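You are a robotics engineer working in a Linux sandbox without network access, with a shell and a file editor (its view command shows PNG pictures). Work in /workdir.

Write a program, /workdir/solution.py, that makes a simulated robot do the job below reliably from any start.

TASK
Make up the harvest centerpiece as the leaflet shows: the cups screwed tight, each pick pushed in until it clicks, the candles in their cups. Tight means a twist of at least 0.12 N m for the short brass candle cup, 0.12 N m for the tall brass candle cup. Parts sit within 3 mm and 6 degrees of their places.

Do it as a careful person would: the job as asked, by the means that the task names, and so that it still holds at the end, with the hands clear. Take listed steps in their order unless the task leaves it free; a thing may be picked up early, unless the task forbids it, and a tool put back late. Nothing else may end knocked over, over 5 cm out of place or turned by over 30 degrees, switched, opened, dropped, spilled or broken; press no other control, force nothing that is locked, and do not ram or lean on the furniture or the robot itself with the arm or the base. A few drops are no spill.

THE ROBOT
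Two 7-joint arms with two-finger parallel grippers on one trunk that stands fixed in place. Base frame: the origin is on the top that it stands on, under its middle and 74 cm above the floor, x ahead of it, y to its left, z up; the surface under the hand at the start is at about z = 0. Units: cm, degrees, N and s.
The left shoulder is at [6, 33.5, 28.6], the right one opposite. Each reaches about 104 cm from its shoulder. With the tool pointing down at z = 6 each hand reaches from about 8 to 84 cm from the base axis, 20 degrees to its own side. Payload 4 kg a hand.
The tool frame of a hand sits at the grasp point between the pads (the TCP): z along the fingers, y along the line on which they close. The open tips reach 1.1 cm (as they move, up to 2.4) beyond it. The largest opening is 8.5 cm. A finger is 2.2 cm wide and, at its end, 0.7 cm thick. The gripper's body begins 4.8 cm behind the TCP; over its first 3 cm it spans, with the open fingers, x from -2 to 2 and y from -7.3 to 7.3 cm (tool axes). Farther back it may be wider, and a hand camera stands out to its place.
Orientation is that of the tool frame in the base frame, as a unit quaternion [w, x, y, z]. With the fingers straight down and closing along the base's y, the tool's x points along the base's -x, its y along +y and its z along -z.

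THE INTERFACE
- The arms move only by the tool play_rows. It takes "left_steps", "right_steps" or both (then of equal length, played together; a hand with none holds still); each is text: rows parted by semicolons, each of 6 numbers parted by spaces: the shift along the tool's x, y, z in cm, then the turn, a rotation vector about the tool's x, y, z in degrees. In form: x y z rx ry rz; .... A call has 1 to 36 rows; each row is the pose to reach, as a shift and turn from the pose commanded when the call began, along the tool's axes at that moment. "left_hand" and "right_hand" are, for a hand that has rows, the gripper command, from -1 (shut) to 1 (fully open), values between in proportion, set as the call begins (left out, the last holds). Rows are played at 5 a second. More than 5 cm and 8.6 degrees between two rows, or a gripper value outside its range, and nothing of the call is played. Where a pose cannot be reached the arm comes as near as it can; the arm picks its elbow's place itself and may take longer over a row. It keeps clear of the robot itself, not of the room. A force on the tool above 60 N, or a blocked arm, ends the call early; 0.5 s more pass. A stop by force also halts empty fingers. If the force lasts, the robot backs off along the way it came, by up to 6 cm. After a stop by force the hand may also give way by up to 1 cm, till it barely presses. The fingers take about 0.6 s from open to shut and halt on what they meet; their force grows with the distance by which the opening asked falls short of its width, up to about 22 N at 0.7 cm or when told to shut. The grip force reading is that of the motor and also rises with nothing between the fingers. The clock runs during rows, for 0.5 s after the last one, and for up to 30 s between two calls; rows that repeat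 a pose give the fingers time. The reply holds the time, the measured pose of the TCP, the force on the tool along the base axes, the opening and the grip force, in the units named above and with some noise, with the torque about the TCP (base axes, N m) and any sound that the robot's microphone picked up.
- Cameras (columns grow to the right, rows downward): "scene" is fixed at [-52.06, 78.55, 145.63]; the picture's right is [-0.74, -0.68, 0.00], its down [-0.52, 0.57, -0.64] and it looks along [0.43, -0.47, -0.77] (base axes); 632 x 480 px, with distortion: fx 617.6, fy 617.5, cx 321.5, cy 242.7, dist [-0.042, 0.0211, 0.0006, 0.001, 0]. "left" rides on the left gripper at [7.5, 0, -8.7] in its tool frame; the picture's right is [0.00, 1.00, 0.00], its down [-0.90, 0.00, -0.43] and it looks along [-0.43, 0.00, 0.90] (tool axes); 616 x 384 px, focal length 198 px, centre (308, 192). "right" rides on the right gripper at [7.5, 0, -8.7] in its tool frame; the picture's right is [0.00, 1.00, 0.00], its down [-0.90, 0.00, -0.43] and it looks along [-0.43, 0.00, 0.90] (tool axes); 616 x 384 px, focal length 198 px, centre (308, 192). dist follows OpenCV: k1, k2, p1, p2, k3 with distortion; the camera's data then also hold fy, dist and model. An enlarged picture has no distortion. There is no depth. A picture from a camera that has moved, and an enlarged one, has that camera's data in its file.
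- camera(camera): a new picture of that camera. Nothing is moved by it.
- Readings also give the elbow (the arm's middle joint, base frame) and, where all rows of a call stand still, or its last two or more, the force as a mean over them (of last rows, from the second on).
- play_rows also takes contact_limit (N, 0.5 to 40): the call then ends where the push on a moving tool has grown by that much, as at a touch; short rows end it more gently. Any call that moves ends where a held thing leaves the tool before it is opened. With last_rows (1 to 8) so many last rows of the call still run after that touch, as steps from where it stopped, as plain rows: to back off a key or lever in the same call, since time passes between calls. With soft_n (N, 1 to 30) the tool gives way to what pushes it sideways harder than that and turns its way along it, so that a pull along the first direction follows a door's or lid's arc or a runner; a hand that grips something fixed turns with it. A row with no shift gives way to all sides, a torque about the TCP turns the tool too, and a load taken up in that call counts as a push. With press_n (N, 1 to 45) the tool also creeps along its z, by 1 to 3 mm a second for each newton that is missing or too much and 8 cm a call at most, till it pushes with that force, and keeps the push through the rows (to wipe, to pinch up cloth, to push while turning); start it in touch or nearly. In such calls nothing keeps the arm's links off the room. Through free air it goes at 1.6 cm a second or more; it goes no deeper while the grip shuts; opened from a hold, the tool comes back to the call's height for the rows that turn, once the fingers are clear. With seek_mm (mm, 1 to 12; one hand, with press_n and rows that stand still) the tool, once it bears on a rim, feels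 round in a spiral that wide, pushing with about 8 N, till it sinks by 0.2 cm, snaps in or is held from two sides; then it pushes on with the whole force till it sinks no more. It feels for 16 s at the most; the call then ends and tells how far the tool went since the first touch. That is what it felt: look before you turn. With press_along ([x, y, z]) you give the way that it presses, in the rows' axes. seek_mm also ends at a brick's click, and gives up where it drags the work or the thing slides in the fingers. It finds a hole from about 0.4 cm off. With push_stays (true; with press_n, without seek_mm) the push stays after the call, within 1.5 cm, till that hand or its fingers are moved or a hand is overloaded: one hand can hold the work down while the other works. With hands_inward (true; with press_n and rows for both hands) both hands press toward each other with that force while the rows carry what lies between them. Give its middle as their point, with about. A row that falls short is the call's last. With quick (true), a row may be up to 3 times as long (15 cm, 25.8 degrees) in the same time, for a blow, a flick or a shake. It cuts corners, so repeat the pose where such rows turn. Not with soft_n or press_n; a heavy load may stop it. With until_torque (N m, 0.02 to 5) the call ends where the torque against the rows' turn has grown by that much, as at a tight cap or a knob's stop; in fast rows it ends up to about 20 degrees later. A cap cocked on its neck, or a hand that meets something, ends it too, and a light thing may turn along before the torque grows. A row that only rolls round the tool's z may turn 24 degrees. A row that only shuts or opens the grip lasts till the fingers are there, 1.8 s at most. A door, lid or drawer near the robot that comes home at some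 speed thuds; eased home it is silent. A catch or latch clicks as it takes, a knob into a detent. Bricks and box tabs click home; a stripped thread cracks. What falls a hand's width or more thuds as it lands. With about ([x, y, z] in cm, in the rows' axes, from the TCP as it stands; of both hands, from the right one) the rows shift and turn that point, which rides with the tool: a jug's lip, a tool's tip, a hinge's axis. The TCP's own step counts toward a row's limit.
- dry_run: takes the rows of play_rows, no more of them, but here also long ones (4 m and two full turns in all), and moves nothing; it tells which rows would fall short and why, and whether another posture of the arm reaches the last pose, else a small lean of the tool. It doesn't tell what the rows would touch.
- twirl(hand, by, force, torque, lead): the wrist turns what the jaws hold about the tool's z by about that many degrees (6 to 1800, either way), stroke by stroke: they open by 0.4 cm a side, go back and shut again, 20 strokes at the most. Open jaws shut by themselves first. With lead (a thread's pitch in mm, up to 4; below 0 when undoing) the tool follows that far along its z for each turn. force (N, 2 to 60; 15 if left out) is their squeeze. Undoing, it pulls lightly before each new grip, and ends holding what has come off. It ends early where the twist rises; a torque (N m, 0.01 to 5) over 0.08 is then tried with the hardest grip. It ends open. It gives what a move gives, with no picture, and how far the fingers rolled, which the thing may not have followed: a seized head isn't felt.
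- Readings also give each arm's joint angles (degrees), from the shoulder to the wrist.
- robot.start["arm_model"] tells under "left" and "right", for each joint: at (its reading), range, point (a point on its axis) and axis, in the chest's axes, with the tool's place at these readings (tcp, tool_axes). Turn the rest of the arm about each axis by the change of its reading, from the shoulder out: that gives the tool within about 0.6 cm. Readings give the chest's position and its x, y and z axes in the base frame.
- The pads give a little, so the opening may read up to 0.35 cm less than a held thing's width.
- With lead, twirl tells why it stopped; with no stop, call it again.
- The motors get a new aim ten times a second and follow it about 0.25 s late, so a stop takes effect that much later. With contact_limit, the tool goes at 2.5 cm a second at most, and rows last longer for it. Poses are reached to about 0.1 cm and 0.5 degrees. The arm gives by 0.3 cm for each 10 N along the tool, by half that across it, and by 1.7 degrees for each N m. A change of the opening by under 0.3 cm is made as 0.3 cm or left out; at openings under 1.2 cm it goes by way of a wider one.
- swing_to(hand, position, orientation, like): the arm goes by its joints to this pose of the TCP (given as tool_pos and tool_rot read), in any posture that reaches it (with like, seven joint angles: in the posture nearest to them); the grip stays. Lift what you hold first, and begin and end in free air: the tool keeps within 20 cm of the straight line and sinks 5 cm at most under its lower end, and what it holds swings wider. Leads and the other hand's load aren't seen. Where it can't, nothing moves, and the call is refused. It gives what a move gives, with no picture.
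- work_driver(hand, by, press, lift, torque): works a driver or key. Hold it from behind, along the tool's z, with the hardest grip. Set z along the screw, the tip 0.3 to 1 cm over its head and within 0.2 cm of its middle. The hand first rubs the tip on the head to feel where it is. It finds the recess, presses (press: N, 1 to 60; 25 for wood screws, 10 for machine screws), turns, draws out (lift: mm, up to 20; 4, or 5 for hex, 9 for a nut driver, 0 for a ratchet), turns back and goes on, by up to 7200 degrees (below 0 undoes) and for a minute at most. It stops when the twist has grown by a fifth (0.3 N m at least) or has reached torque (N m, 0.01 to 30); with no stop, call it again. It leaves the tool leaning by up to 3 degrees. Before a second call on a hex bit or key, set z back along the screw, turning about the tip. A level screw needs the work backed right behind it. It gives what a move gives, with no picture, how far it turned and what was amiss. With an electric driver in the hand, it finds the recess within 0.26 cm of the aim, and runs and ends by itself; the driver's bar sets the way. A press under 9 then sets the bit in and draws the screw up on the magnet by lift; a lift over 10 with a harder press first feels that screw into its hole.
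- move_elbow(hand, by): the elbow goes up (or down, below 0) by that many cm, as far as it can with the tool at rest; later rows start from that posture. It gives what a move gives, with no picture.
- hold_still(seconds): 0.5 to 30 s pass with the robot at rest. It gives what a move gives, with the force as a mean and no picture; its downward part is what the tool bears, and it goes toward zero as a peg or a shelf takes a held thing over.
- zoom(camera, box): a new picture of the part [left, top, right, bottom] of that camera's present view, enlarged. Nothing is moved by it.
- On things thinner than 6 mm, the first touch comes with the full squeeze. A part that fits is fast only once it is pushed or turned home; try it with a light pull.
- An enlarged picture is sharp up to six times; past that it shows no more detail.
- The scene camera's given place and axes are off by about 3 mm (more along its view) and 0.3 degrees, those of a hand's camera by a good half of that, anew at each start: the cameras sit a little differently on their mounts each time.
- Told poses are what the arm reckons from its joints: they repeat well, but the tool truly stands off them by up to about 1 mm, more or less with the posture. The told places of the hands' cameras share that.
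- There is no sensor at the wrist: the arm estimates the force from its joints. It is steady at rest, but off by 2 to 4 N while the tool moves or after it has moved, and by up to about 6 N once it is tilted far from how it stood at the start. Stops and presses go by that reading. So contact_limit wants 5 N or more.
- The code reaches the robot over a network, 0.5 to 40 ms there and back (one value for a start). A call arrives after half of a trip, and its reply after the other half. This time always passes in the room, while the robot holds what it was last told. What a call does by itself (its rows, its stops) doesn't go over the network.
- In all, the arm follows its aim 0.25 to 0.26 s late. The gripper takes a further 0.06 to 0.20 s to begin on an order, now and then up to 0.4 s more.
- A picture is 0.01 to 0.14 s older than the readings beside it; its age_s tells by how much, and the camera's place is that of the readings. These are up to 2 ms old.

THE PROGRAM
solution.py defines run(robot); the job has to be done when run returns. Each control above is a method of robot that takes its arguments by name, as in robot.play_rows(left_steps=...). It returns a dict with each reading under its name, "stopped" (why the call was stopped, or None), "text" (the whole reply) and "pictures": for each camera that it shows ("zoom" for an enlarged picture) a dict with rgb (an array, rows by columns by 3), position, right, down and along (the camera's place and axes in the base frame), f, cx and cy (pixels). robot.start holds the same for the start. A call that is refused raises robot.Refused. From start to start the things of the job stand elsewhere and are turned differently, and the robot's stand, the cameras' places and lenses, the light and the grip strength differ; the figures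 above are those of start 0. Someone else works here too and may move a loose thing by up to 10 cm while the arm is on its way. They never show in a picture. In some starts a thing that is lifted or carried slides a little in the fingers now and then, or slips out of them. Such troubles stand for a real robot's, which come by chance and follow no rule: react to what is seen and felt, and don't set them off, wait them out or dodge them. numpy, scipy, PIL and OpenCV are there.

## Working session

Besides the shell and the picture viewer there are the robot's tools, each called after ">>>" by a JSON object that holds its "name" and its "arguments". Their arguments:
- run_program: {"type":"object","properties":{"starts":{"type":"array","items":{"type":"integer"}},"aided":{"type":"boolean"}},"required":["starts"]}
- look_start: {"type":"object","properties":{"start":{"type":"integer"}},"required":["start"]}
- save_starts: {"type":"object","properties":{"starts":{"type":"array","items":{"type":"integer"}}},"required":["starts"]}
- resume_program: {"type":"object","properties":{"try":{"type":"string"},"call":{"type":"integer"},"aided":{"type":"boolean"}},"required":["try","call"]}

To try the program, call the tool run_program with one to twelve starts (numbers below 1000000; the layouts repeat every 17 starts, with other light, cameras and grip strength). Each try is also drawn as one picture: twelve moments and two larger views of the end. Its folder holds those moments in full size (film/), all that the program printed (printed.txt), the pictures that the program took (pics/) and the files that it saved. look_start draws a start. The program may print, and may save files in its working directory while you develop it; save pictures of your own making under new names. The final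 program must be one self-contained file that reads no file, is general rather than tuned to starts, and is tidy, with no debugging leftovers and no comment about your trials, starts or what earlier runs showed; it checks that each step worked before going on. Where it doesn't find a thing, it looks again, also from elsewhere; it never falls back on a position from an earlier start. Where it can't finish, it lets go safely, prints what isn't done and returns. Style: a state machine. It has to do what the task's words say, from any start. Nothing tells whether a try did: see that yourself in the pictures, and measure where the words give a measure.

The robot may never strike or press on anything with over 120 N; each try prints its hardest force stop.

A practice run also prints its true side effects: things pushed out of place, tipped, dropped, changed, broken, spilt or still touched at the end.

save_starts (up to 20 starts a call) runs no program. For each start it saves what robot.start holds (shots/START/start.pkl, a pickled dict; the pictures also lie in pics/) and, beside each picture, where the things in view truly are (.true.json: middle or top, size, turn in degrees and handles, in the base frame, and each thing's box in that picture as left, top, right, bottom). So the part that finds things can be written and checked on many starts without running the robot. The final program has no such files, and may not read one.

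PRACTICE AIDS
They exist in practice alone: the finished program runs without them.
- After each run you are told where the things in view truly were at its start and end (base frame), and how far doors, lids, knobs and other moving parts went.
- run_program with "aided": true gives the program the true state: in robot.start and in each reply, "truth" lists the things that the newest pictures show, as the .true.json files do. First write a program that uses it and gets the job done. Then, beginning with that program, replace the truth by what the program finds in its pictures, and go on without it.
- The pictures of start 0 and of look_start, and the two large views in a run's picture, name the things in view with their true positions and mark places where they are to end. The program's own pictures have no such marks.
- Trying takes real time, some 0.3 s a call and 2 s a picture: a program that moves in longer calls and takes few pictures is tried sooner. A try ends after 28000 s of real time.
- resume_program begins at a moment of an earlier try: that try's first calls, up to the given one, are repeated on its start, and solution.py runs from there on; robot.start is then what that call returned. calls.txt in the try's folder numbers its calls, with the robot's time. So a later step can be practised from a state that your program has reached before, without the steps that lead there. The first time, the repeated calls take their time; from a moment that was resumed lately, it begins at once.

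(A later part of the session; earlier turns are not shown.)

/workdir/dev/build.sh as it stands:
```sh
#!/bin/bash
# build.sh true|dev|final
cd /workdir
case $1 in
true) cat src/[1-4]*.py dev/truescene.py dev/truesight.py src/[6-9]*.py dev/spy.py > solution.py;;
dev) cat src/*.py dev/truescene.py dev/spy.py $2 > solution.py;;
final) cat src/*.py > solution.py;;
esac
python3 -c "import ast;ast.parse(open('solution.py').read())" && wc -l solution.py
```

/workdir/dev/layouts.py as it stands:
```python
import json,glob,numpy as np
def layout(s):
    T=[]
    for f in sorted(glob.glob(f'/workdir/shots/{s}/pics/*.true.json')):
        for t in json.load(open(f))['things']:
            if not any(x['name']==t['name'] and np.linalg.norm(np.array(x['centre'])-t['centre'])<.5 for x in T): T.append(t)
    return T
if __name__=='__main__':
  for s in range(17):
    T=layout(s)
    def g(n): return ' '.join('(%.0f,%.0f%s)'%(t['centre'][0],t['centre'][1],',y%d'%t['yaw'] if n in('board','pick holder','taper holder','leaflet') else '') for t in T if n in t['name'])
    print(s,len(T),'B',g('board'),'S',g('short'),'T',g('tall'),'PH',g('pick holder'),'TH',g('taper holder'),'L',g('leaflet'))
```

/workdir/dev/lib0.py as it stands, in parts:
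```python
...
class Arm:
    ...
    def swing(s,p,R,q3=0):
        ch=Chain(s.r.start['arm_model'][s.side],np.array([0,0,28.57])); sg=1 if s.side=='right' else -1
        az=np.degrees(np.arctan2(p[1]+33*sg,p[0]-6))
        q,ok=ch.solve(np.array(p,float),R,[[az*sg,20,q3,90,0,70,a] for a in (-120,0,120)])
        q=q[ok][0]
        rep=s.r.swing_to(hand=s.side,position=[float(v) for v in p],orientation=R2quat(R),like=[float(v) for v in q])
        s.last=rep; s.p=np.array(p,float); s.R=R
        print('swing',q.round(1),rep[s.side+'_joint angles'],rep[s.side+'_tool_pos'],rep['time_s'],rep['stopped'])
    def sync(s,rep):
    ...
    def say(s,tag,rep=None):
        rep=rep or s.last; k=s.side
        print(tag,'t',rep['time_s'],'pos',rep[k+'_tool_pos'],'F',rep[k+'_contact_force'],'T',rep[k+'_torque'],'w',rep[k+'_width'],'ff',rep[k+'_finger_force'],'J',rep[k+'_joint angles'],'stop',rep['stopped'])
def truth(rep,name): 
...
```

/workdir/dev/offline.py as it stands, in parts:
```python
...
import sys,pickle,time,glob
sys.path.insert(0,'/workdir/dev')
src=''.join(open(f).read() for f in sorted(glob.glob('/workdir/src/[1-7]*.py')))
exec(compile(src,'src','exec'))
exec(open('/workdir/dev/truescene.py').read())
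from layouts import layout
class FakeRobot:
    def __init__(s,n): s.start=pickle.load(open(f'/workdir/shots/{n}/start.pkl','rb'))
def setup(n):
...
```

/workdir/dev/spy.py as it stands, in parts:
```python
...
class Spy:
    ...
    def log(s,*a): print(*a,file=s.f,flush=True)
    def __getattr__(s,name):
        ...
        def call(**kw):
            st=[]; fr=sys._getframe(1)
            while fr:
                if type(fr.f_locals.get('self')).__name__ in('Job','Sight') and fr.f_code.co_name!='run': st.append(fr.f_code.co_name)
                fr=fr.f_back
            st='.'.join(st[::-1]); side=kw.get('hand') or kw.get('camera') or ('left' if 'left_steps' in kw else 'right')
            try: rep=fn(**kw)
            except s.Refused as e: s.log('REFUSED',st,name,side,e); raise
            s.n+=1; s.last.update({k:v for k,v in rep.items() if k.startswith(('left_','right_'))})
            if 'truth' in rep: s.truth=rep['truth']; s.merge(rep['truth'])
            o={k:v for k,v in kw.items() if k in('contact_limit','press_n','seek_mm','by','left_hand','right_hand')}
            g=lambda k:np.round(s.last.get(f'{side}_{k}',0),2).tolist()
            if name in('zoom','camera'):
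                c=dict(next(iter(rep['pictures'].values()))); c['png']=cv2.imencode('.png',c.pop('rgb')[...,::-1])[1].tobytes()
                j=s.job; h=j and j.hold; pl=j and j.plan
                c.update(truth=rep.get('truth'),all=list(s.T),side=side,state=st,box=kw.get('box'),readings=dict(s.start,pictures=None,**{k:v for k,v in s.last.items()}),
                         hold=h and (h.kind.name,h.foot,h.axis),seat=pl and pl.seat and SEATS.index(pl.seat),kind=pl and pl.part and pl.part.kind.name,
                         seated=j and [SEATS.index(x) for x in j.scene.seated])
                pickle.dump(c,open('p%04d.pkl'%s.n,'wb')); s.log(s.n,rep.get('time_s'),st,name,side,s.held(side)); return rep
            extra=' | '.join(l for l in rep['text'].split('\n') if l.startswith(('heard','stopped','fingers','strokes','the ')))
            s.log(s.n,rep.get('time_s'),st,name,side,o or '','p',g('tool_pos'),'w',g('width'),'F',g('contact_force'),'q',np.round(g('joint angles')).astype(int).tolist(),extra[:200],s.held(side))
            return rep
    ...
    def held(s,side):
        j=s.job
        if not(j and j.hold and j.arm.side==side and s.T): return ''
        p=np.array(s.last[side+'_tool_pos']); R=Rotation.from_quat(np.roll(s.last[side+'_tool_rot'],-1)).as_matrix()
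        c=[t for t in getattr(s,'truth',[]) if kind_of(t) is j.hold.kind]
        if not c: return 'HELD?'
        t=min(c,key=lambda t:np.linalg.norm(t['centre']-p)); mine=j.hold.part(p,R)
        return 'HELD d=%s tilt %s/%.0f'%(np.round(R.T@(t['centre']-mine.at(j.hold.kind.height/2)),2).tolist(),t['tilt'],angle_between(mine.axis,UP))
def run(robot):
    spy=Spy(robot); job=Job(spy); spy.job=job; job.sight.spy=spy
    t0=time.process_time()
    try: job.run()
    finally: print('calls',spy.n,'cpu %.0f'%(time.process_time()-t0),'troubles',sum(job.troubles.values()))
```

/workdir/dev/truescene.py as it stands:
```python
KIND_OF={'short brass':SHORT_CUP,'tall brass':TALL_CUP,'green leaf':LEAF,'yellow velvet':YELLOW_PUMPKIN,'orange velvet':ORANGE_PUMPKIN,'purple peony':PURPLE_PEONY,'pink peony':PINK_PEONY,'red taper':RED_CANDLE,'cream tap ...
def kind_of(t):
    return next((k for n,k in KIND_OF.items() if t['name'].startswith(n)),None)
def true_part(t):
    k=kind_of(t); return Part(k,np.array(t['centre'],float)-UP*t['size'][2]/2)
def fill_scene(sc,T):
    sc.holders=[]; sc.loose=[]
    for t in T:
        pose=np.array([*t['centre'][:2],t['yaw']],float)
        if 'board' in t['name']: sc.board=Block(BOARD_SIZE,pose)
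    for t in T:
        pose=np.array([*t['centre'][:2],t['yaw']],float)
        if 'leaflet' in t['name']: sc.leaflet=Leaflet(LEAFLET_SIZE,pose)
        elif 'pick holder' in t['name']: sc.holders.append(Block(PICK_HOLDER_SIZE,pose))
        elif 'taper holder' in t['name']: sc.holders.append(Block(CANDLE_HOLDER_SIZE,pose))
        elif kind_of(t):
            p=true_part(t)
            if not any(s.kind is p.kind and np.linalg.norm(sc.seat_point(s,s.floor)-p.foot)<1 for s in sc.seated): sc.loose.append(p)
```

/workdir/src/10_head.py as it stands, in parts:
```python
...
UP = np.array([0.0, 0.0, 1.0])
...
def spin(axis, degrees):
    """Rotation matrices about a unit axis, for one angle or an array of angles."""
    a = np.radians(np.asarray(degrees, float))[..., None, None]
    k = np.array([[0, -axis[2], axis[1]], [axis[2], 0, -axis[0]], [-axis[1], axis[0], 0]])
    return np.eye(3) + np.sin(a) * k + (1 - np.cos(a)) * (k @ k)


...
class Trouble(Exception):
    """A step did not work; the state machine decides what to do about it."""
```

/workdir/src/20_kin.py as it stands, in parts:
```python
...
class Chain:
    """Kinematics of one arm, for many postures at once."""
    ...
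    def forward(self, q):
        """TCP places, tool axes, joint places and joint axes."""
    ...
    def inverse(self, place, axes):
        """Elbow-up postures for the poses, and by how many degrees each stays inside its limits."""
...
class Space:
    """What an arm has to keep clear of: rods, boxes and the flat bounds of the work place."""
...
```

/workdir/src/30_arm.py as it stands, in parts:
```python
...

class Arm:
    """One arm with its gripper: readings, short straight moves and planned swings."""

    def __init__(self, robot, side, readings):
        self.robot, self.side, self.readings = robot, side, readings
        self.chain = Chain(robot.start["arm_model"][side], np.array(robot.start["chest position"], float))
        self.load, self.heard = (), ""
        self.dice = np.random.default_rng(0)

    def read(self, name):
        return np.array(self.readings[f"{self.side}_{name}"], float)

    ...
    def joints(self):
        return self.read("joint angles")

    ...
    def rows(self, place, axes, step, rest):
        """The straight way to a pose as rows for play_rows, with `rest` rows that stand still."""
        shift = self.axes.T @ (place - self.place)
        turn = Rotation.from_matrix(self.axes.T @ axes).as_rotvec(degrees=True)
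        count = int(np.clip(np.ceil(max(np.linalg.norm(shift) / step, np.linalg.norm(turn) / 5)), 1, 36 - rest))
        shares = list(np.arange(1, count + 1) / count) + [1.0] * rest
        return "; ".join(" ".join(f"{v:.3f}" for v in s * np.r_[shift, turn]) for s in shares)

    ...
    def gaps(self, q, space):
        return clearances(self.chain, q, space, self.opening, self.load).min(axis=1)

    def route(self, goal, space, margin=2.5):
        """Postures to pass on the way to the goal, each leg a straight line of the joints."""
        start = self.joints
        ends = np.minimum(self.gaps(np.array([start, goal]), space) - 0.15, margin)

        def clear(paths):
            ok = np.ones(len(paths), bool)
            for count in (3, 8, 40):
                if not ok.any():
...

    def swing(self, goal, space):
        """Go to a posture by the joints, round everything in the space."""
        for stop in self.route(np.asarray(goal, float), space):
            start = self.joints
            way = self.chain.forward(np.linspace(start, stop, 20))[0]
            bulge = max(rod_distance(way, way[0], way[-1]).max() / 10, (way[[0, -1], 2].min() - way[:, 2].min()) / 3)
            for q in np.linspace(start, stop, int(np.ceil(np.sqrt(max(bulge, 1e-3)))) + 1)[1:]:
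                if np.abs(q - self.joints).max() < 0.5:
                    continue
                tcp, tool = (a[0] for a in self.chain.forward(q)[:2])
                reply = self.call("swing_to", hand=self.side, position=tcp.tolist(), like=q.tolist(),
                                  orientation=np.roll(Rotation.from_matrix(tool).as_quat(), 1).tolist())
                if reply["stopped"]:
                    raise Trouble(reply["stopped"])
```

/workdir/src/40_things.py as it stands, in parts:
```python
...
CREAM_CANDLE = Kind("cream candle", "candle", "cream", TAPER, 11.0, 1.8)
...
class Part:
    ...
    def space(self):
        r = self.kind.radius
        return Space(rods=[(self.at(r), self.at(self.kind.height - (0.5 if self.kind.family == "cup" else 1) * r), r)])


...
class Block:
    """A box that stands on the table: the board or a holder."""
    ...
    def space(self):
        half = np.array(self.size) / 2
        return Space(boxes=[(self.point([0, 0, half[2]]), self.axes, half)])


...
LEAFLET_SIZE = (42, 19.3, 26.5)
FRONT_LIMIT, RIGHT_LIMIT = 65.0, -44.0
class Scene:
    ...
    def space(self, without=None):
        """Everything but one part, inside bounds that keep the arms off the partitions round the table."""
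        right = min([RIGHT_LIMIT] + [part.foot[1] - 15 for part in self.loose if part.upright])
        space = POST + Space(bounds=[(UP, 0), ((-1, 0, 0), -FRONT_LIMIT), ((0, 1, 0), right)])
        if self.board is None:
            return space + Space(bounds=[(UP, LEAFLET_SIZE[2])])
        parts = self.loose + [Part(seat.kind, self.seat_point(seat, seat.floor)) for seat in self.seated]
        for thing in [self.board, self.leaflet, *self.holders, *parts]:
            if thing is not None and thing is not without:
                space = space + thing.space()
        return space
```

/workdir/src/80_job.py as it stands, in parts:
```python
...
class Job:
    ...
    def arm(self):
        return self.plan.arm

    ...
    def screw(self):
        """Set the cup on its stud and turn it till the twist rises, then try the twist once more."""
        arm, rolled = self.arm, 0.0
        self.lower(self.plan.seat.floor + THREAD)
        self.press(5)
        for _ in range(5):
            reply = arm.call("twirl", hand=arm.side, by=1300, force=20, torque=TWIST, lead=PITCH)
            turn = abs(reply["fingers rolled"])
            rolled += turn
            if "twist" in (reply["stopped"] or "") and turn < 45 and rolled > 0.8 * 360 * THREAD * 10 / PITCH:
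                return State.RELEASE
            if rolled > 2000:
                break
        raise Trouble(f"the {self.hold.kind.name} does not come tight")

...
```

```bash
cd /workdir; python3 - <<'EOF'
p='src/40_things.py'; s=open(p).read()
s=s.replace('''            return space + Space(bounds=[(UP, LEAFLET_SIZE[2])])
''','''            unseen = Block((50, 200, LEAFLET_SIZE[2]), np.array([FRONT_LIMIT - 20, 0, 0]))
            return space + unseen.space() + Space(bounds=[(UP, CREAM_CANDLE.height)])
''')
open(p,'w').write(s)
EOF
cat > dev/fake.py <<'EOF'
"""Kinematic stand-in robot for logic tests: python3 dev/fake.py 0 1 2"""
import sys,pickle,time,glob,os,copy
sys.path.insert(0,'/workdir/dev')
files=sorted(glob.glob('/workdir/src/[1-4]*.py'))+['/workdir/dev/truescene.py','/workdir/dev/truesight.py']+sorted(glob.glob('/workdir/src/[6-9]*.py'))+['/workdir/dev/spy.py']
for f in files: exec(compile(open(f).read(),f,'exec'))
from layouts import layout
def full_layout(n):
    T=layout(n); ph=[t for t in T if 'pick holder' in t['name']][0]
    for name,loc in (('purple peony pick',(3.4,-6.8)),('pink peony pick',(-3.4,-6.8))):
        if not any(t['name']==name for t in T):
            c=np.array(ph['centre'])+spin(UP,ph['yaw'])@[*loc,2.6]; T.append(dict(name=name,centre=c.tolist(),size=[4.3,4.3,7.2],yaw=0,tilt=0))
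    if sum('short' in t['name'] for t in T)<2: T.append(dict(name='short brass candle cup',centre=[3,-14,2.1],size=[3,3,4.2],yaw=0,tilt=0))
    return T
class Fake:
    class Refused(Exception): pass
    def __init__(s,n):
        s.start=pickle.load(open(f'/workdir/shots/{n}/start.pkl','rb')); s.T=full_layout(n); s.start['truth']=s.T
        s.ch={k:Chain(s.start['arm_model'][k],np.array(s.start['chest position'])) for k in('left','right')}
        s.q={k:np.array(s.start[k+'_joint angles']) for k in s.ch}; s.w={k:8.52 for k in s.ch}; s.held={}; s.t=0; s.tw=0
        s.pose={k:[a[0] for a in s.ch[k].forward(s.q[k])[:2]] for k in s.ch}
    def rep(s,text='',**kw):
        r=dict(stopped=None,text=text,time_s=round(s.t,1),pictures={'zoom':dict(rgb=np.zeros((2,2,3),np.uint8))})
        for k in s.ch:
            p,R=s.pose[k]
            if k in s.held: t,rel=s.held[k]; t['centre']=(p+R@rel).round(2).tolist()
            r.update({k+'_tool_pos':p,k+'_tool_rot':np.roll(Rotation.from_matrix(R).as_quat(),1),k+'_joint angles':s.q[k],k+'_width':s.w[k],k+'_contact_force':[0,0,0]})
        r['truth']=copy.deepcopy(s.T); r.update(kw); return r
    def camera(s,**k): return s.rep()
    zoom=camera
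    def swing_to(s,hand,position,orientation,like):
        s.t+=.7+np.abs(np.array(like)-s.q[hand]).max()/20; s.q[hand]=np.array(like); s.pose[hand]=[a[0] for a in s.ch[hand].forward(s.q[hand])[:2]]; return s.rep()
    def twirl(s,hand,**k):
        s.tw+=1; s.w[hand]=4.2
        if hand in s.held: s.pose[hand][0]=s.pose[hand][0]-.3*UP; s.rep(); del s.held[hand]; s.t+=100; return s.rep(stopped='twist',**{'fingers rolled':1075})
        return s.rep(stopped='twist',**{'fingers rolled':5})
    def play_rows(s,**k):
        h='left' if 'left_steps' in k else 'right'; rows=np.array([r.split() for r in k[h+'_steps'].split(';')],float); s.t+=.5+len(rows)/5
        d=np.diff(np.vstack([np.zeros(6),rows]),axis=0)
        if np.linalg.norm(d[:,:3],axis=1).max()>5 or np.linalg.norm(d[:,3:],axis=1).max()>8.6 or len(rows)>36: raise s.Refused('rows')
        p,R=s.pose[h]
        if h+'_hand' in k:
            w=(k[h+'_hand']+1)*4.26
            if w<.1:
                c=[t for t in s.T if kind_of(t) and np.linalg.norm(np.array(t['centre'][:2])-p[:2])<1]
                c.sort(key=lambda t:-t['centre'][2])
                if c: s.held[h]=(c[0],R.T@(c[0]['centre']-p)); w=kind_of(c[0]).width
            else: s.held.pop(h,None)
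            s.w[h]=w
        p2,R2=p+R@rows[-1,:3],R@Rotation.from_rotvec(rows[-1,3:],degrees=True).as_matrix()
        if np.abs(rows).max()>0:
            q,room=s.ch[h].inverse(p2,R2)
            if room[0]>-5 or abs(s.q[h][2])>1:
                s.pose[h]=[p2,R2]
                if abs(s.q[h][2])<1: s.q[h]=q[0]
        text=''
        if 'press_n' in k and h in s.held and kind_of(s.held[h][0]).family=='pick' and k['press_n']==10: s.pose[h][0]=s.pose[h][0]-.55*UP; text='heard: snap'
        return s.rep(text)
if __name__=='__main__':
    for n in map(int,sys.argv[1:]):
        os.makedirs(f'/tmp/fake{n}',exist_ok=True); os.chdir(f'/tmp/fake{n}')
        rb=Fake(n); print('start',n,end=' '); run(rb); print('  sim time %.0f'%rb.t,flush=True)
EOF
(OMP_NUM_THREADS=1 python3 dev/fake.py 0 1 2 3 4 5 6 7 8 > /tmp/o1 2>&1 & OMP_NUM_THREADS=1 python3 dev/fake.py 9 10 11 12 13 14 15 16 > /tmp/o2 2>&1; wait); cat /tmp/o1 /tmp/o2 | cut -c1-200 | head -90
```

```text
start 0 the centerpiece is done
calls 310 cpu 21 troubles 0
  sim time 805
start 1 the centerpiece is done
calls 372 cpu 29 troubles 0
  sim time 875
start 2 the centerpiece is done
calls 335 cpu 17 troubles 0
  sim time 837
start 3 carry: no clear way for the right arm
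approach: no clear way for the right arm
the centerpiece is done
calls 376 cpu 24 troubles 2
  sim time 939
start 4 carry: no clear way for the right arm
carry: no clear way for the right arm
the centerpiece is done
calls 416 cpu 29 troubles 2
  sim time 982
start 5 carry: no clear way for the left arm
the centerpiece is done
calls 389 cpu 28 troubles 1
  sim time 925
start 6 the centerpiece is done
calls 360 cpu 22 troubles 0
  sim time 873
start 7 the centerpiece is done
calls 357 cpu 24 troubles 0
  sim time 875
start 8 the centerpiece is done
calls 325 cpu 18 troubles 0
  sim time 817
start 9 the centerpiece is done
calls 336 cpu 21 troubles 0
  sim time 830
start 10 the centerpiece is done
calls 345 cpu 19 troubles 0
  sim time 825
start 11 the centerpiece is done
calls 347 cpu 21 troubles 0
  sim time 853
start 12 the centerpiece is done
calls 330 cpu 21 troubles 0
  sim time 814
start 13 the centerpiece is done
calls 372 cpu 28 troubles 0
  sim time 881
start 14 the centerpiece is done
calls 358 cpu 21 troubles 0
  sim time 864
start 15 the centerpiece is done
calls 337 cpu 24 troubles 0
  sim time 831
start 16 carry: no clear way for the right arm
carry: no clear way for the right arm
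carry: no clear way for the right arm
the centerpiece is done
calls 421 cpu 33 troubles 3
  sim time 1001
```

```bash
cd /workdir; python3 - <<'EOF'
p='src/30_arm.py'; s=open(p).read()
a=s.index("    def route(self"); b=s.index("    def swing(self")
s=s[:a]+s[b:]
s=s.replace("for stop in self.route(np.asarray(goal, float), space):","for stop in Router(self, np.asarray(goal, float), space).find():")
s=s.replace("        self.dice = np.random.default_rng(0)\n","")
router='''class Router:
    """Finds a way for an arm's joints round all obstacles, by growing a tree from each end."""
    MARGIN = 2.5
    WEIGHTS = np.array([2, 2, 1, 2, 1, 1, 0.5])
    dice = np.random.default_rng(0)

    def __init__(self, arm, goal, space):
        self.arm, self.space, self.ends = arm, space, np.array([arm.joints, goal])
        self.end_gaps = arm.gaps(self.ends, space) - 0.15

    def clear(self, starts, stops):
        """Which straight legs keep their distance; near the ends they may be as close as the ends are."""
        starts, stops = np.broadcast_arrays(np.atleast_2d(starts), np.atleast_2d(stops))
        ok = np.ones(len(starts), bool)
        for spacing in (12, 1.0):
            if ok.any():
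                count = int(np.abs((stops - starts)[ok] * self.WEIGHTS / 2).max() / spacing) + 3
                q = np.linspace(starts[ok], stops[ok], count, axis=1)
                away = np.abs(q[:, :, None] - self.ends)[..., :6].max(axis=-1)
                need = np.minimum((self.end_gaps + 0.06 * away).min(axis=-1), self.MARGIN)
                ok[ok] = (self.arm.gaps(q.reshape(-1, 7), self.space).reshape(need.shape) >= need).all(axis=1)
        return ok

    def nearest(self, nodes, postures):
        return np.argmin(np.linalg.norm((postures[:, None] - nodes) * self.WEIGHTS, axis=2), axis=1)

    def grow(self, tree, spread):
        """Add branches of random lengths to a tree, a list of paths from its root, and return them."""
        tips, limits = np.array([path[-1] for path in tree]), self.arm.chain.limits
        aims = self.ends[0] + self.dice.random((48, 1)) * (self.ends[1] - self.ends[0])
        aims += spread * self.dice.normal(size=(48, 7)) * [1, 0.8, 0, 1, 0.5, 1, 1.5]
        aims = np.clip(aims, limits[:, 0] + 7, limits[:, 1] - 3)
        stems = self.nearest(tips, aims)
        way = aims - tips[stems]
        aims = tips[stems] + way * np.minimum(1, self.dice.uniform(3, 25, (48, 1)) / np.abs(way).max(axis=1)[:, None])
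        branches = [tree[k] + [aim] for k, aim, ok in zip(stems, aims, self.clear(tips[stems], aims)) if ok]
        tree += branches
        return branches

    def shortened(self, path):
        stops, k = [], 0
        while k < len(path) - 1:
            k += 1 + max(np.flatnonzero(self.clear(path[k], path[k + 1:])), default=0)
            stops.append(path[k])
        return stops

    def find(self):
        """The postures to pass, the goal last; each leg is a straight line of the joints."""
        if self.clear(*self.ends)[0]:
            return [self.ends[1]]
        trees = [[[self.ends[0]]], [[self.ends[1]]]]
        for turn in range(70):
            branches, other = self.grow(trees[turn % 2], 12 + turn / 2), trees[1 - turn % 2]
            if branches:
                tips, far = np.array([path[-1] for path in branches]), np.array([path[-1] for path in other])
                mates = self.nearest(far, tips)
                paths = [np.array(path + other[k][::-1])[::-1 if turn % 2 else 1]
                         for path, k, ok in zip(branches, mates, self.clear(tips, far[mates])) if ok]
                if paths:
                    return self.shortened(min(paths, key=lambda p: np.abs(np.diff(p, axis=0) * self.WEIGHTS).sum()))
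        raise Trouble(f"no clear way for the {self.arm.side} arm")


class Arm:'''
s=s.replace("class Arm:",router)
open(p,'w').write(s)
EOF
(OMP_NUM_THREADS=1 python3 dev/fake.py 0 1 2 3 4 5 6 7 8 > /tmp/o1 2>&1 & OMP_NUM_THREADS=1 python3 dev/fake.py 9 10 11 12 13 14 15 16 > /tmp/o2 2>&1; wait); cat /tmp/o1 /tmp/o2 | tr '\n' ' ' | sed 's/start/\nstart/g' | cut -c1-200 | head -90
```

```text
start 0 the centerpiece is done calls 314 cpu 19 troubles 0   sim time 806 
start 1 the centerpiece is done calls 384 cpu 29 troubles 0   sim time 882 
start 2 the centerpiece is done calls 345 cpu 17 troubles 0   sim time 839 
start 3 the centerpiece is done calls 335 cpu 20 troubles 0   sim time 848 
start 4 the centerpiece is done calls 357 cpu 22 troubles 0   sim time 866 
start 5 the centerpiece is done calls 364 cpu 23 troubles 0   sim time 875 
start 6 the centerpiece is done calls 363 cpu 21 troubles 0   sim time 869 
start 7 the centerpiece is done calls 364 cpu 22 troubles 0   sim time 871 
start 8 the centerpiece is done calls 331 cpu 17 troubles 0   sim time 822 
start 9 the centerpiece is done calls 342 cpu 21 troubles 0   sim time 831 
start 10 the centerpiece is done calls 349 cpu 20 troubles 0   sim time 826 
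start 11 the centerpiece is done calls 358 cpu 27 troubles 0   sim time 859 
start 12 the centerpiece is done calls 336 cpu 26 troubles 0   sim time 816 
start 13 the centerpiece is done calls 382 cpu 31 troubles 0   sim time 883 
start 14 the centerpiece is done calls 362 cpu 21 troubles 0   sim time 862 
start 15 the centerpiece is done calls 341 cpu 19 troubles 0   sim time 827 
start 16 the centerpiece is done calls 337 cpu 17 troubles 0   sim time 833 
```

```bash
cd /workdir; dev/build.sh true
```

```text
1048 solution.py
```

>>> {"name": "run_program", "arguments": {"starts": [1,5,10,13], "aided": true}}

```text
start 1: the program ran to its end; ended at 993 s after 429 calls; force stops 0; side effects: none; picture: runs/015_start1/film.png
truly, at the start (base frame, cm): centerpiece board middle [23.7, 19.1, 1.9], turned -105.0 degrees; cream taper candle middle [25.5, -10.4, 7.4], turned -116.0 degrees; red taper candle middle [23.0, -15.4, 7.4], turned -116.0 degrees; cream taper candle middle [28.0, -5.4, 7.4], turned -116.0 degrees; short brass candle cup middle [5.1, 8.1, 2.1], turned -56.0 degrees; tall brass candle cup middle [1.5, -16.3, 3.3], turned -115.0 degrees; short brass candle cup middle [9.4, -5.9, 2.1], turned -85.0 degrees; orange velvet pumpkin pick middle [25.5, 48.1, 4.3], turned -88.0 degrees; pink peony pick middle [18.5, 54.7, 4.0], turned -88.0 degrees; yellow velvet pumpkin pick middle [25.3, 54.9, 4.3], turned -88.0 degrees; purple peony pick middle [18.7, 47.9, 4.0], turned -88.0 degrees; green leaf pick middle [32.1, 55.1, 5.2], turned -88.0 degrees; green leaf pick middle [32.3, 48.3, 5.2], turned -88.0 degrees; centerpiece leaflet middle [50.0, 13.9, 13.3], turned -77.0 degrees; taper holder middle [25.5, -10.4, 1.3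], turned -116.0 degrees; pick holder middle [25.4, 51.5, 1.4], turned -88.0 degrees
truly, at the end (base frame, cm): centerpiece board middle [23.7, 19.1, 1.9], turned -105.0 degrees; cream taper candle middle [29.0, 30.1, 12.4], turned -46.0 degrees; red taper candle middle [25.8, 18.5, 14.8], turned -67.0 degrees; cream taper candle middle [22.7, 7.0, 12.4], turned -96.0 degrees; short brass candle cup middle [29.0, 30.1, 5.1], turned -72.0 degrees; tall brass candle cup middle [25.9, 18.5, 6.3], turned -43.0 degrees; short brass candle cup middle [22.7, 6.9, 5.1], turned -47.0 degrees; orange velvet pumpkin pick middle [24.7, 33.4, 4.5], turned -159.0 degrees; pink peony pick middle [22.3, 24.4, 4.2], turned -178.0 degrees; yellow velvet pumpkin pick middle [19.8, 15.3, 4.5], turned -118.0 degrees; purple peony pick middle [17.4, 6.3, 4.2], turned -9.0 degrees; green leaf pick middle [24.8, 12.6, 5.4], turned 132.0 degrees; green leaf pick middle [27.9, 24.2, 5.4], turned -155.0 degrees
SLID short cup [-0.07 -0.02 -0.02] 3
the centerpiece is done
calls 429 cpu 30 troubles 0

start 5: the program ran to its end; ended at 1021 s after 435 calls; force stops 0; side effects: none; picture: runs/015_start5/film.png
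truly, at the start (base frame, cm): centerpiece board middle [18.6, 23.2, 1.9], turned -93.0 degrees; cream taper candle middle [27.2, -14.5, 7.4], turned -88.0 degrees; red taper candle middle [27.4, -20.1, 7.4], turned -88.0 degrees; cream taper candle middle [27.1, -8.9, 7.4], turned -88.0 degrees; short brass candle cup middle [14.0, -0.2, 2.1], turned -75.0 degrees; tall brass candle cup middle [20.4, -22.4, 3.3], turned -91.0 degrees; short brass candle cup middle [4.7, -11.1, 2.1], turned -123.0 degrees; orange velvet pumpkin pick middle [27.7, 49.0, 4.3], turned -94.0 degrees; pink peony pick middle [21.4, 56.2, 4.0], turned -94.0 degrees; yellow velvet pumpkin pick middle [28.2, 55.8, 4.3], turned -94.0 degrees; purple peony pick middle [21.0, 49.5, 4.0], turned -94.0 degrees; green leaf pick middle [35.0, 55.3, 5.2], turned -94.0 degrees; green leaf pick middle [34.5, 48.5, 5.2], turned -94.0 degrees; centerpiece leaflet middle [53.4, 17.2, 13.3], turned -90.0 degrees; pick holder middle [28.0, 52.4, 1.4], turned -94.0 degrees; taper holder middle [27.2, -14.5, 1.3], turned -88.0 degrees
truly, at the end (base frame, cm): centerpiece board middle [18.8, 23.1, 1.9], turned -93.0 degrees; cream taper candle middle [21.5, 35.0, 12.4], turned 141.0 degrees; red taper candle middle [21.0, 23.0, 14.8], turned -118.0 degrees; cream taper candle middle [20.3, 11.1, 12.4], turned -69.0 degrees; short brass candle cup middle [20.3, 11.0, 5.1], turned -143.0 degrees; tall brass candle cup middle [21.0, 23.0, 6.3], turned -29.0 degrees; short brass candle cup middle [21.6, 35.0, 5.1], turned -52.0 degrees; orange velvet pumpkin pick middle [16.7, 37.2, 4.5], turned -45.0 degrees; pink peony pick middle [16.2, 27.9, 4.2], turned 176.0 degrees; yellow velvet pumpkin pick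 middle [15.7, 18.6, 4.5], turned -93.0 degrees; purple peony pick middle [15.2, 9.3, 4.2], turned -4.0 degrees; green leaf pick middle [21.2, 17.0, 5.4], turned 145.0 degrees; green leaf pick middle [21.8, 28.9, 5.4], turned -155.0 degrees
carry: the yellow pumpkin can't be placed as it is held
the centerpiece is done
calls 435 cpu 23 troubles 1

start 10: the program ran to its end; ended at 925 s after 388 calls; force stops 0; side effects: none; picture: runs/015_start10/film.png
truly, at the start (base frame, cm): centerpiece board middle [16.5, -0.7, 1.9], turned -86.0 degrees; cream taper candle middle [32.7, -22.9, 7.4], turned -120.0 degrees; red taper candle middle [29.9, -27.8, 7.4], turned -120.0 degrees; cream taper candle middle [35.5, -18.0, 7.4], turned -120.0 degrees; short brass candle cup middle [9.8, -22.5, 2.1], turned -89.0 degrees; tall brass candle cup middle [14.8, -40.8, 3.3], turned -123.0 degrees; short brass candle cup middle [21.9, -30.0, 2.1], turned -90.0 degrees; orange velvet pumpkin pick middle [27.2, 28.4, 4.3], turned -67.0 degrees; pink peony pick middle [18.3, 32.0, 4.0], turned -67.0 degrees; yellow velvet pumpkin pick middle [24.6, 34.6, 4.3], turned -67.0 degrees; green leaf pick middle [30.8, 37.3, 5.2], turned -67.0 degrees; green leaf pick middle [33.4, 31.0, 5.2], turned -67.0 degrees; centerpiece leaflet middle [51.7, -5.5, 13.3], turned -87.0 degrees; taper holder middle [32.7, -22.9, 1.3], turned -120.0 degrees; pick holder middle [25.9, 31.5, 1.4], turned -67.0 degrees
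truly, at the end (base frame, cm): centerpiece board middle [16.6, -0.7, 1.9], turned -86.0 degrees; cream taper candle middle [19.7, -12.5, 12.4], turned -130.0 degrees; red taper candle middle [18.8, -0.5, 14.8], turned -130.0 degrees; cream taper candle middle [17.9, 11.4, 12.4], turned -70.0 degrees; short brass candle cup middle [17.9, 11.5, 5.1], turned -172.0 degrees; tall brass candle cup middle [18.8, -0.5, 6.3], turned -123.0 degrees; short brass candle cup middle [19.6, -12.5, 5.1], turned -91.0 degrees; orange velvet pumpkin pick middle [12.7, 13.1, 4.5], turned -67.0 degrees; pink peony pick middle [13.4, 3.8, 4.2], turned -28.0 degrees; yellow velvet pumpkin pick middle [14.1, -5.6, 4.5], turned -37.0 degrees; purple peony pick middle [14.8, -14.8, 4.2], turned -28.0 degrees; green leaf pick middle [19.7, -6.5, 5.4], turned -157.0 degrees; green leaf pick middle [18.8, 5.5, 5.4], turned 52.0 degrees
the centerpiece is done
calls 388 cpu 21 troubles 0

start 13: the program ran to its end; ended at 992 s after 434 calls; force stops 0; side effects: none; picture: runs/015_start13/film.png
truly, at the start (base frame, cm): centerpiece board middle [21.6, 22.2, 1.9], turned -95.0 degrees; cream taper candle middle [25.0, -6.5, 7.4], turned -77.0 degrees; red taper candle middle [26.2, -12.0, 7.4], turned -77.0 degrees; cream taper candle middle [23.7, -1.1, 7.4], turned -77.0 degrees; short brass candle cup middle [4.7, 8.2, 2.1], turned -53.0 degrees; tall brass candle cup middle [13.7, -19.9, 3.3], turned -74.0 degrees; short brass candle cup middle [10.9, -4.4, 2.1], turned -78.0 degrees; orange velvet pumpkin pick middle [17.0, 48.6, 4.3], turned -97.0 degrees; pink peony pick middle [11.0, 56.2, 4.0], turned -97.0 degrees; yellow velvet pumpkin pick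 middle [17.8, 55.4, 4.3], turned -97.0 degrees; purple peony pick middle [10.2, 49.4, 4.0], turned -97.0 degrees; green leaf pick middle [24.5, 54.6, 5.2], turned -97.0 degrees; green leaf pick middle [23.8, 47.9, 5.2], turned -97.0 degrees; centerpiece leaflet middle [48.4, 22.3, 13.3], turned -73.0 degrees; pick holder middle [17.4, 52.0, 1.4], turned -97.0 degrees; taper holder middle [25.0, -6.5, 1.3], turned -77.0 degrees
truly, at the end (base frame, cm): centerpiece board middle [21.6, 22.2, 1.9], turned -95.0 degrees; cream taper candle middle [24.9, 34.0, 12.4], turned -137.0 degrees; red taper candle middle [23.8, 22.0, 14.8], turned -38.0 degrees; cream taper candle middle [22.7, 10.1, 12.4], turned -67.0 degrees; short brass candle cup middle [22.7, 10.0, 5.1], turned -71.0 degrees; tall brass candle cup middle [23.8, 22.0, 6.3], turned -4.0 degrees; short brass candle cup middle [24.9, 33.9, 5.1], turned -19.0 degrees; orange velvet pumpkin pick middle [20.1, 36.4, 4.5], turned -67.0 degrees; pink peony pick middle [19.2, 27.1, 4.2], turned 153.0 degrees; yellow velvet pumpkin pick middle [18.4, 17.8, 4.5], turned -126.0 degrees; purple peony pick middle [17.5, 8.5, 4.2], turned -177.0 degrees; green leaf pick middle [23.7, 16.0, 5.4], turned 144.0 degrees; green leaf pick middle [24.8, 27.9, 5.4], turned -87.0 degrees
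MOVED short cup [36.  -2.   2.1] [38.8, 6.3, 2.1]
the centerpiece is done
calls 434 cpu 30 troubles 0
```

```bash
cd /workdir
sed -n '30,75p' runs/015_start1/log.txt | cut -c1-260
```

```text
30 None survey.calibrate zoom left 
31 79.5 survey.calibrate swing_to left  p [23.69, 19.11, 20.95] w 8.51 F [-0.3, 0.6, 1.7] q [38, -4, 0, 130, 0, 53, 100]  
32 None survey.calibrate zoom left 
33 87.6 approach play_rows right {'right_hand': 0.1455399061032865} p [35.08, -32.86, 66.1] w 4.92 F [-0.8, -0.2, -0.9] q [2, -15, 1, 60, 1, 100, 97]  
34 91.4 approach.reach.park swing_to left  p [35.03, 32.88, 66.12] w 8.51 F [0.0, 0.3, 0.9] q [2, -15, 1, 60, 1, 100, 99]  
35 94.8 approach.reach swing_to right  p [38.11, 0.27, 38.74] w 4.92 F [-0.7, 0.1, -0.6] q [45, 12, 0, 80, -1, 77, 45]  
36 98.2 approach.reach swing_to right  p [5.09, 8.08, 8.02] w 4.92 F [-0.5, 0.3, 0.2] q [88, 39, -2, 99, -1, 54, -9]  
37 99.1 approach.reach play_rows right  p [5.1, 8.08, 8.03] w 4.92 F [-0.6, 0.9, 0.6] q [88, 39, -2, 99, -1, 54, -9]  
38 None approach zoom right 
39 100.0 grasp play_rows right  p [5.15, 8.17, 7.93] w 4.92 F [-1.6, 0.5, 0.0] q [88, 39, -2, 99, -1, 54, -9]  
40 101.0 grasp play_rows right  p [5.05, 8.1, 8.03] w 4.92 F [-1.1, -0.1, 0.2] q [88, 39, -2, 99, -1, 54, -9]  
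41 103.7 grasp play_rows right {'contact_limit': 12} p [5.1, 8.07, 3.45] w 4.92 F [-0.3, -0.3, 1.0] q [88, 44, -2, 100, -1, 48, -9]  
42 105.6 grasp play_rows right {'right_hand': -1.0} p [5.1, 8.07, 3.46] w 2.89 F [-0.4, -0.3, 1.0] q [88, 44, -2, 100, -1, 48, -9]  
43 107.3 grasp play_rows right  p [5.11, 8.05, 8.04] w 2.89 F [-1.3, -1.7, -0.2] q [88, 39, -2, 99, -1, 54, -10]  HELD d=[0.01, -0.02, -0.02] tilt 0/0
44 None grasp zoom right HELD d=[0.01, -0.02, -0.02] tilt 0/0
45 108.9 carry.reach swing_to right  p [18.57, 12.21, 13.23] w 2.89 F [0.3, -1.6, -0.9] q [74, 40, -1, 84, 1, 68, -20]  HELD d=[0.07, -0.05, -0.04] tilt 5/5
46 110.6 carry.reach swing_to right  p [34.02, 10.0, 7.17] w 2.89 F [-1.6, -0.1, 0.9] q [56, 50, -1, 76, -1, 67, -6]  HELD d=[0.04, -0.08, 0.0] tilt 0/0
47 111.5 carry.reach play_rows right  p [34.0, 9.98, 7.25] w 2.89 F [-1.7, -0.9, 0.7] q [56, 50, -1, 76, -1, 66, -6]  HELD d=[0.05, -0.08, -0.02] tilt 0/0
48 None aim zoom right HELD d=[0.05, -0.08, -0.02] tilt 0/0
49 113.4 aim play_rows right  p [33.95, 9.93, 3.92] w 2.89 F [-1.0, -1.6, 0.6] q [56, 52, -1, 78, -1, 62, -6]  HELD d=[0.04, -0.0, -0.05] tilt 0/0
50 114.3 aim play_rows right  p [33.97, 9.99, 3.95] w 2.89 F [-0.7, -0.4, 0.0] q [56, 53, 0, 76, -1, 63, -6]  HELD d=[0.08, -0.06, -0.03] tilt 1/0
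51 115.6 set_down.lower play_rows right {'contact_limit': 7} p [33.99, 9.98, 3.45] w 2.89 F [0.6, -1.0, 1.5] q [56, 53, -1, 77, -1, 62, -6]  HELD d=[0.07, -0.07, -0.02] tilt 0/0
52 117.4 release play_rows right {'right_hand': 0.028169014084507005} p [33.98, 9.99, 3.36] w 4.41 F [0.4, -0.8, -0.2] q [56, 53, -1, 77, -1, 62, -6]  HELD d=[0.05, -0.05, -0.11] tilt 0/0
53 118.9 release play_rows right  p [33.99, 9.97, 7.05] w 4.35 F [0.2, -1.0, 1.0] q [55, 50, -1, 76, -1, 66, -6]  
54 None check zoom right 
55 121.4 approach play_rows right {'right_hand': 0.1455399061032865} p [33.98, 9.98, 7.13] w 4.88 F [-0.2, -0.5, 0.4] q [56, 50, -1, 76, -1, 66, -6]  
56 122.4 approach.reach swing_to right  p [40.83, 12.49, 13.47] w 4.88 F [-1.6, 0.0, 1.7] q [51, 44, -1, 74, 0, 62, -8]  
57 123.9 approach.reach swing_to right  p [34.02, 10.06, 7.99] w 4.88 F [0.0, -0.2, -1.5] q [56, 42, -1, 91, 1, 48, -7]  
58 124.8 approach.reach play_rows right  p [33.94, 10.16, 8.02] w 4.88 F [0.6, -0.9, -0.8] q [56, 42, -1, 90, 0, 48, -7]  
59 None approach zoom right 
60 125.7 grasp play_rows right  p [34.02, 10.12, 8.02] w 4.88 F [0.1, -0.8, -1.0] q [56, 42, -1, 90, 0, 48, -7]  
61 128.4 grasp play_rows right {'contact_limit': 12} p [34.0, 10.09, 3.4] w 4.88 F [-1.2, 0.2, 0.8] q [56, 46, -1, 92, 1, 42, -7]  
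62 129.3 grasp play_rows right {'contact_limit': 12} p [34.03, 10.07, 3.56] w 4.88 F [-0.7, -0.2, 0.1] q [56, 46, -1, 92, 1, 42, -7]  
63 130.3 grasp play_rows right {'contact_limit': 12} p [33.96, 10.13, 3.47] w 4.88 F [-0.7, 0.1, -0.9] q [56, 46, -1, 92, 1, 42, -8]  
64 132.2 grasp play_rows right {'right_hand': -1.0} p [33.99, 10.12, 3.56] w 2.89 F [0.1, -0.1, 1.3] q [56, 46, -1, 92, 1, 42, -8]  
65 133.9 grasp play_rows right  p [33.94, 10.08, 7.98] w 2.89 F [0.1, -0.6, -1.5] q [56, 42, -1, 90, 1, 48, -8]  HELD d=[-0.0, -0.04, 0.02] tilt 0/0
66 None grasp zoom right HELD d=[-0.0, -0.04, 0.02] tilt 0/0
67 135.4 carry.reach swing_to right  p [37.16, 15.05, 10.98] w 2.89 F [-0.5, -0.8, 0.7] q [56, 44, -1, 79, 1, 54, -8]  HELD d=[0.0, -0.13, 0.02] tilt 3/3
68 137.9 carry.reach swing_to right  p [28.91, 30.16, 10.16] w 2.89 F [0.1, 0.0, -1.2] q [70, 61, 0, 44, 0, 76, -10]  HELD d=[-0.01, -0.12, -0.0] tilt 1/0
69 138.8 carry.reach play_rows right  p [28.99, 30.05, 10.22] w 2.89 F [0.4, -0.1, -0.5] q [70, 61, 0, 44, 0, 75, -10]  HELD d=[0.01, -0.11, -0.04] tilt 1/0
70 None aim zoom right HELD d=[0.01, -0.11, -0.04] tilt 1/0
71 None aim zoom right HELD d=[0.01, -0.11, -0.04] tilt 1/0
72 140.4 aim play_rows right  p [28.91, 30.19, 7.87] w 2.89 F [-0.4, -0.9, -0.7] q [70, 62, 0, 45, 0, 73, -10]  HELD d=[-0.04, -0.1, 0.01] tilt 1/0
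73 141.3 aim play_rows right  p [28.95, 30.16, 7.85] w 2.89 F [-0.6, -1.1, -1.1] q [70, 62, -1, 46, 0, 72, -10]  HELD d=[0.02, -0.05, -0.01] tilt 0/0
74 142.8 screw.lower play_rows right {'contact_limit': 7} p [29.01, 30.1, 6.91] w 2.89 F [2.1, 2.5, 0.6] q [70, 63, 0, 46, 0, 71, -10]  HELD d=[-0.05, -0.1, -0.05] tilt 0/0
75 144.7 screw.press play_rows right {'press_n': 5} p [29.01, 30.1, 6.91] w 2.89 F [2.1, -0.1, 4.5] q [70, 63, 0, 46, 0, 71, -10]  HELD d=[-0.05, -0.1, -0.05] tilt 0/0
```

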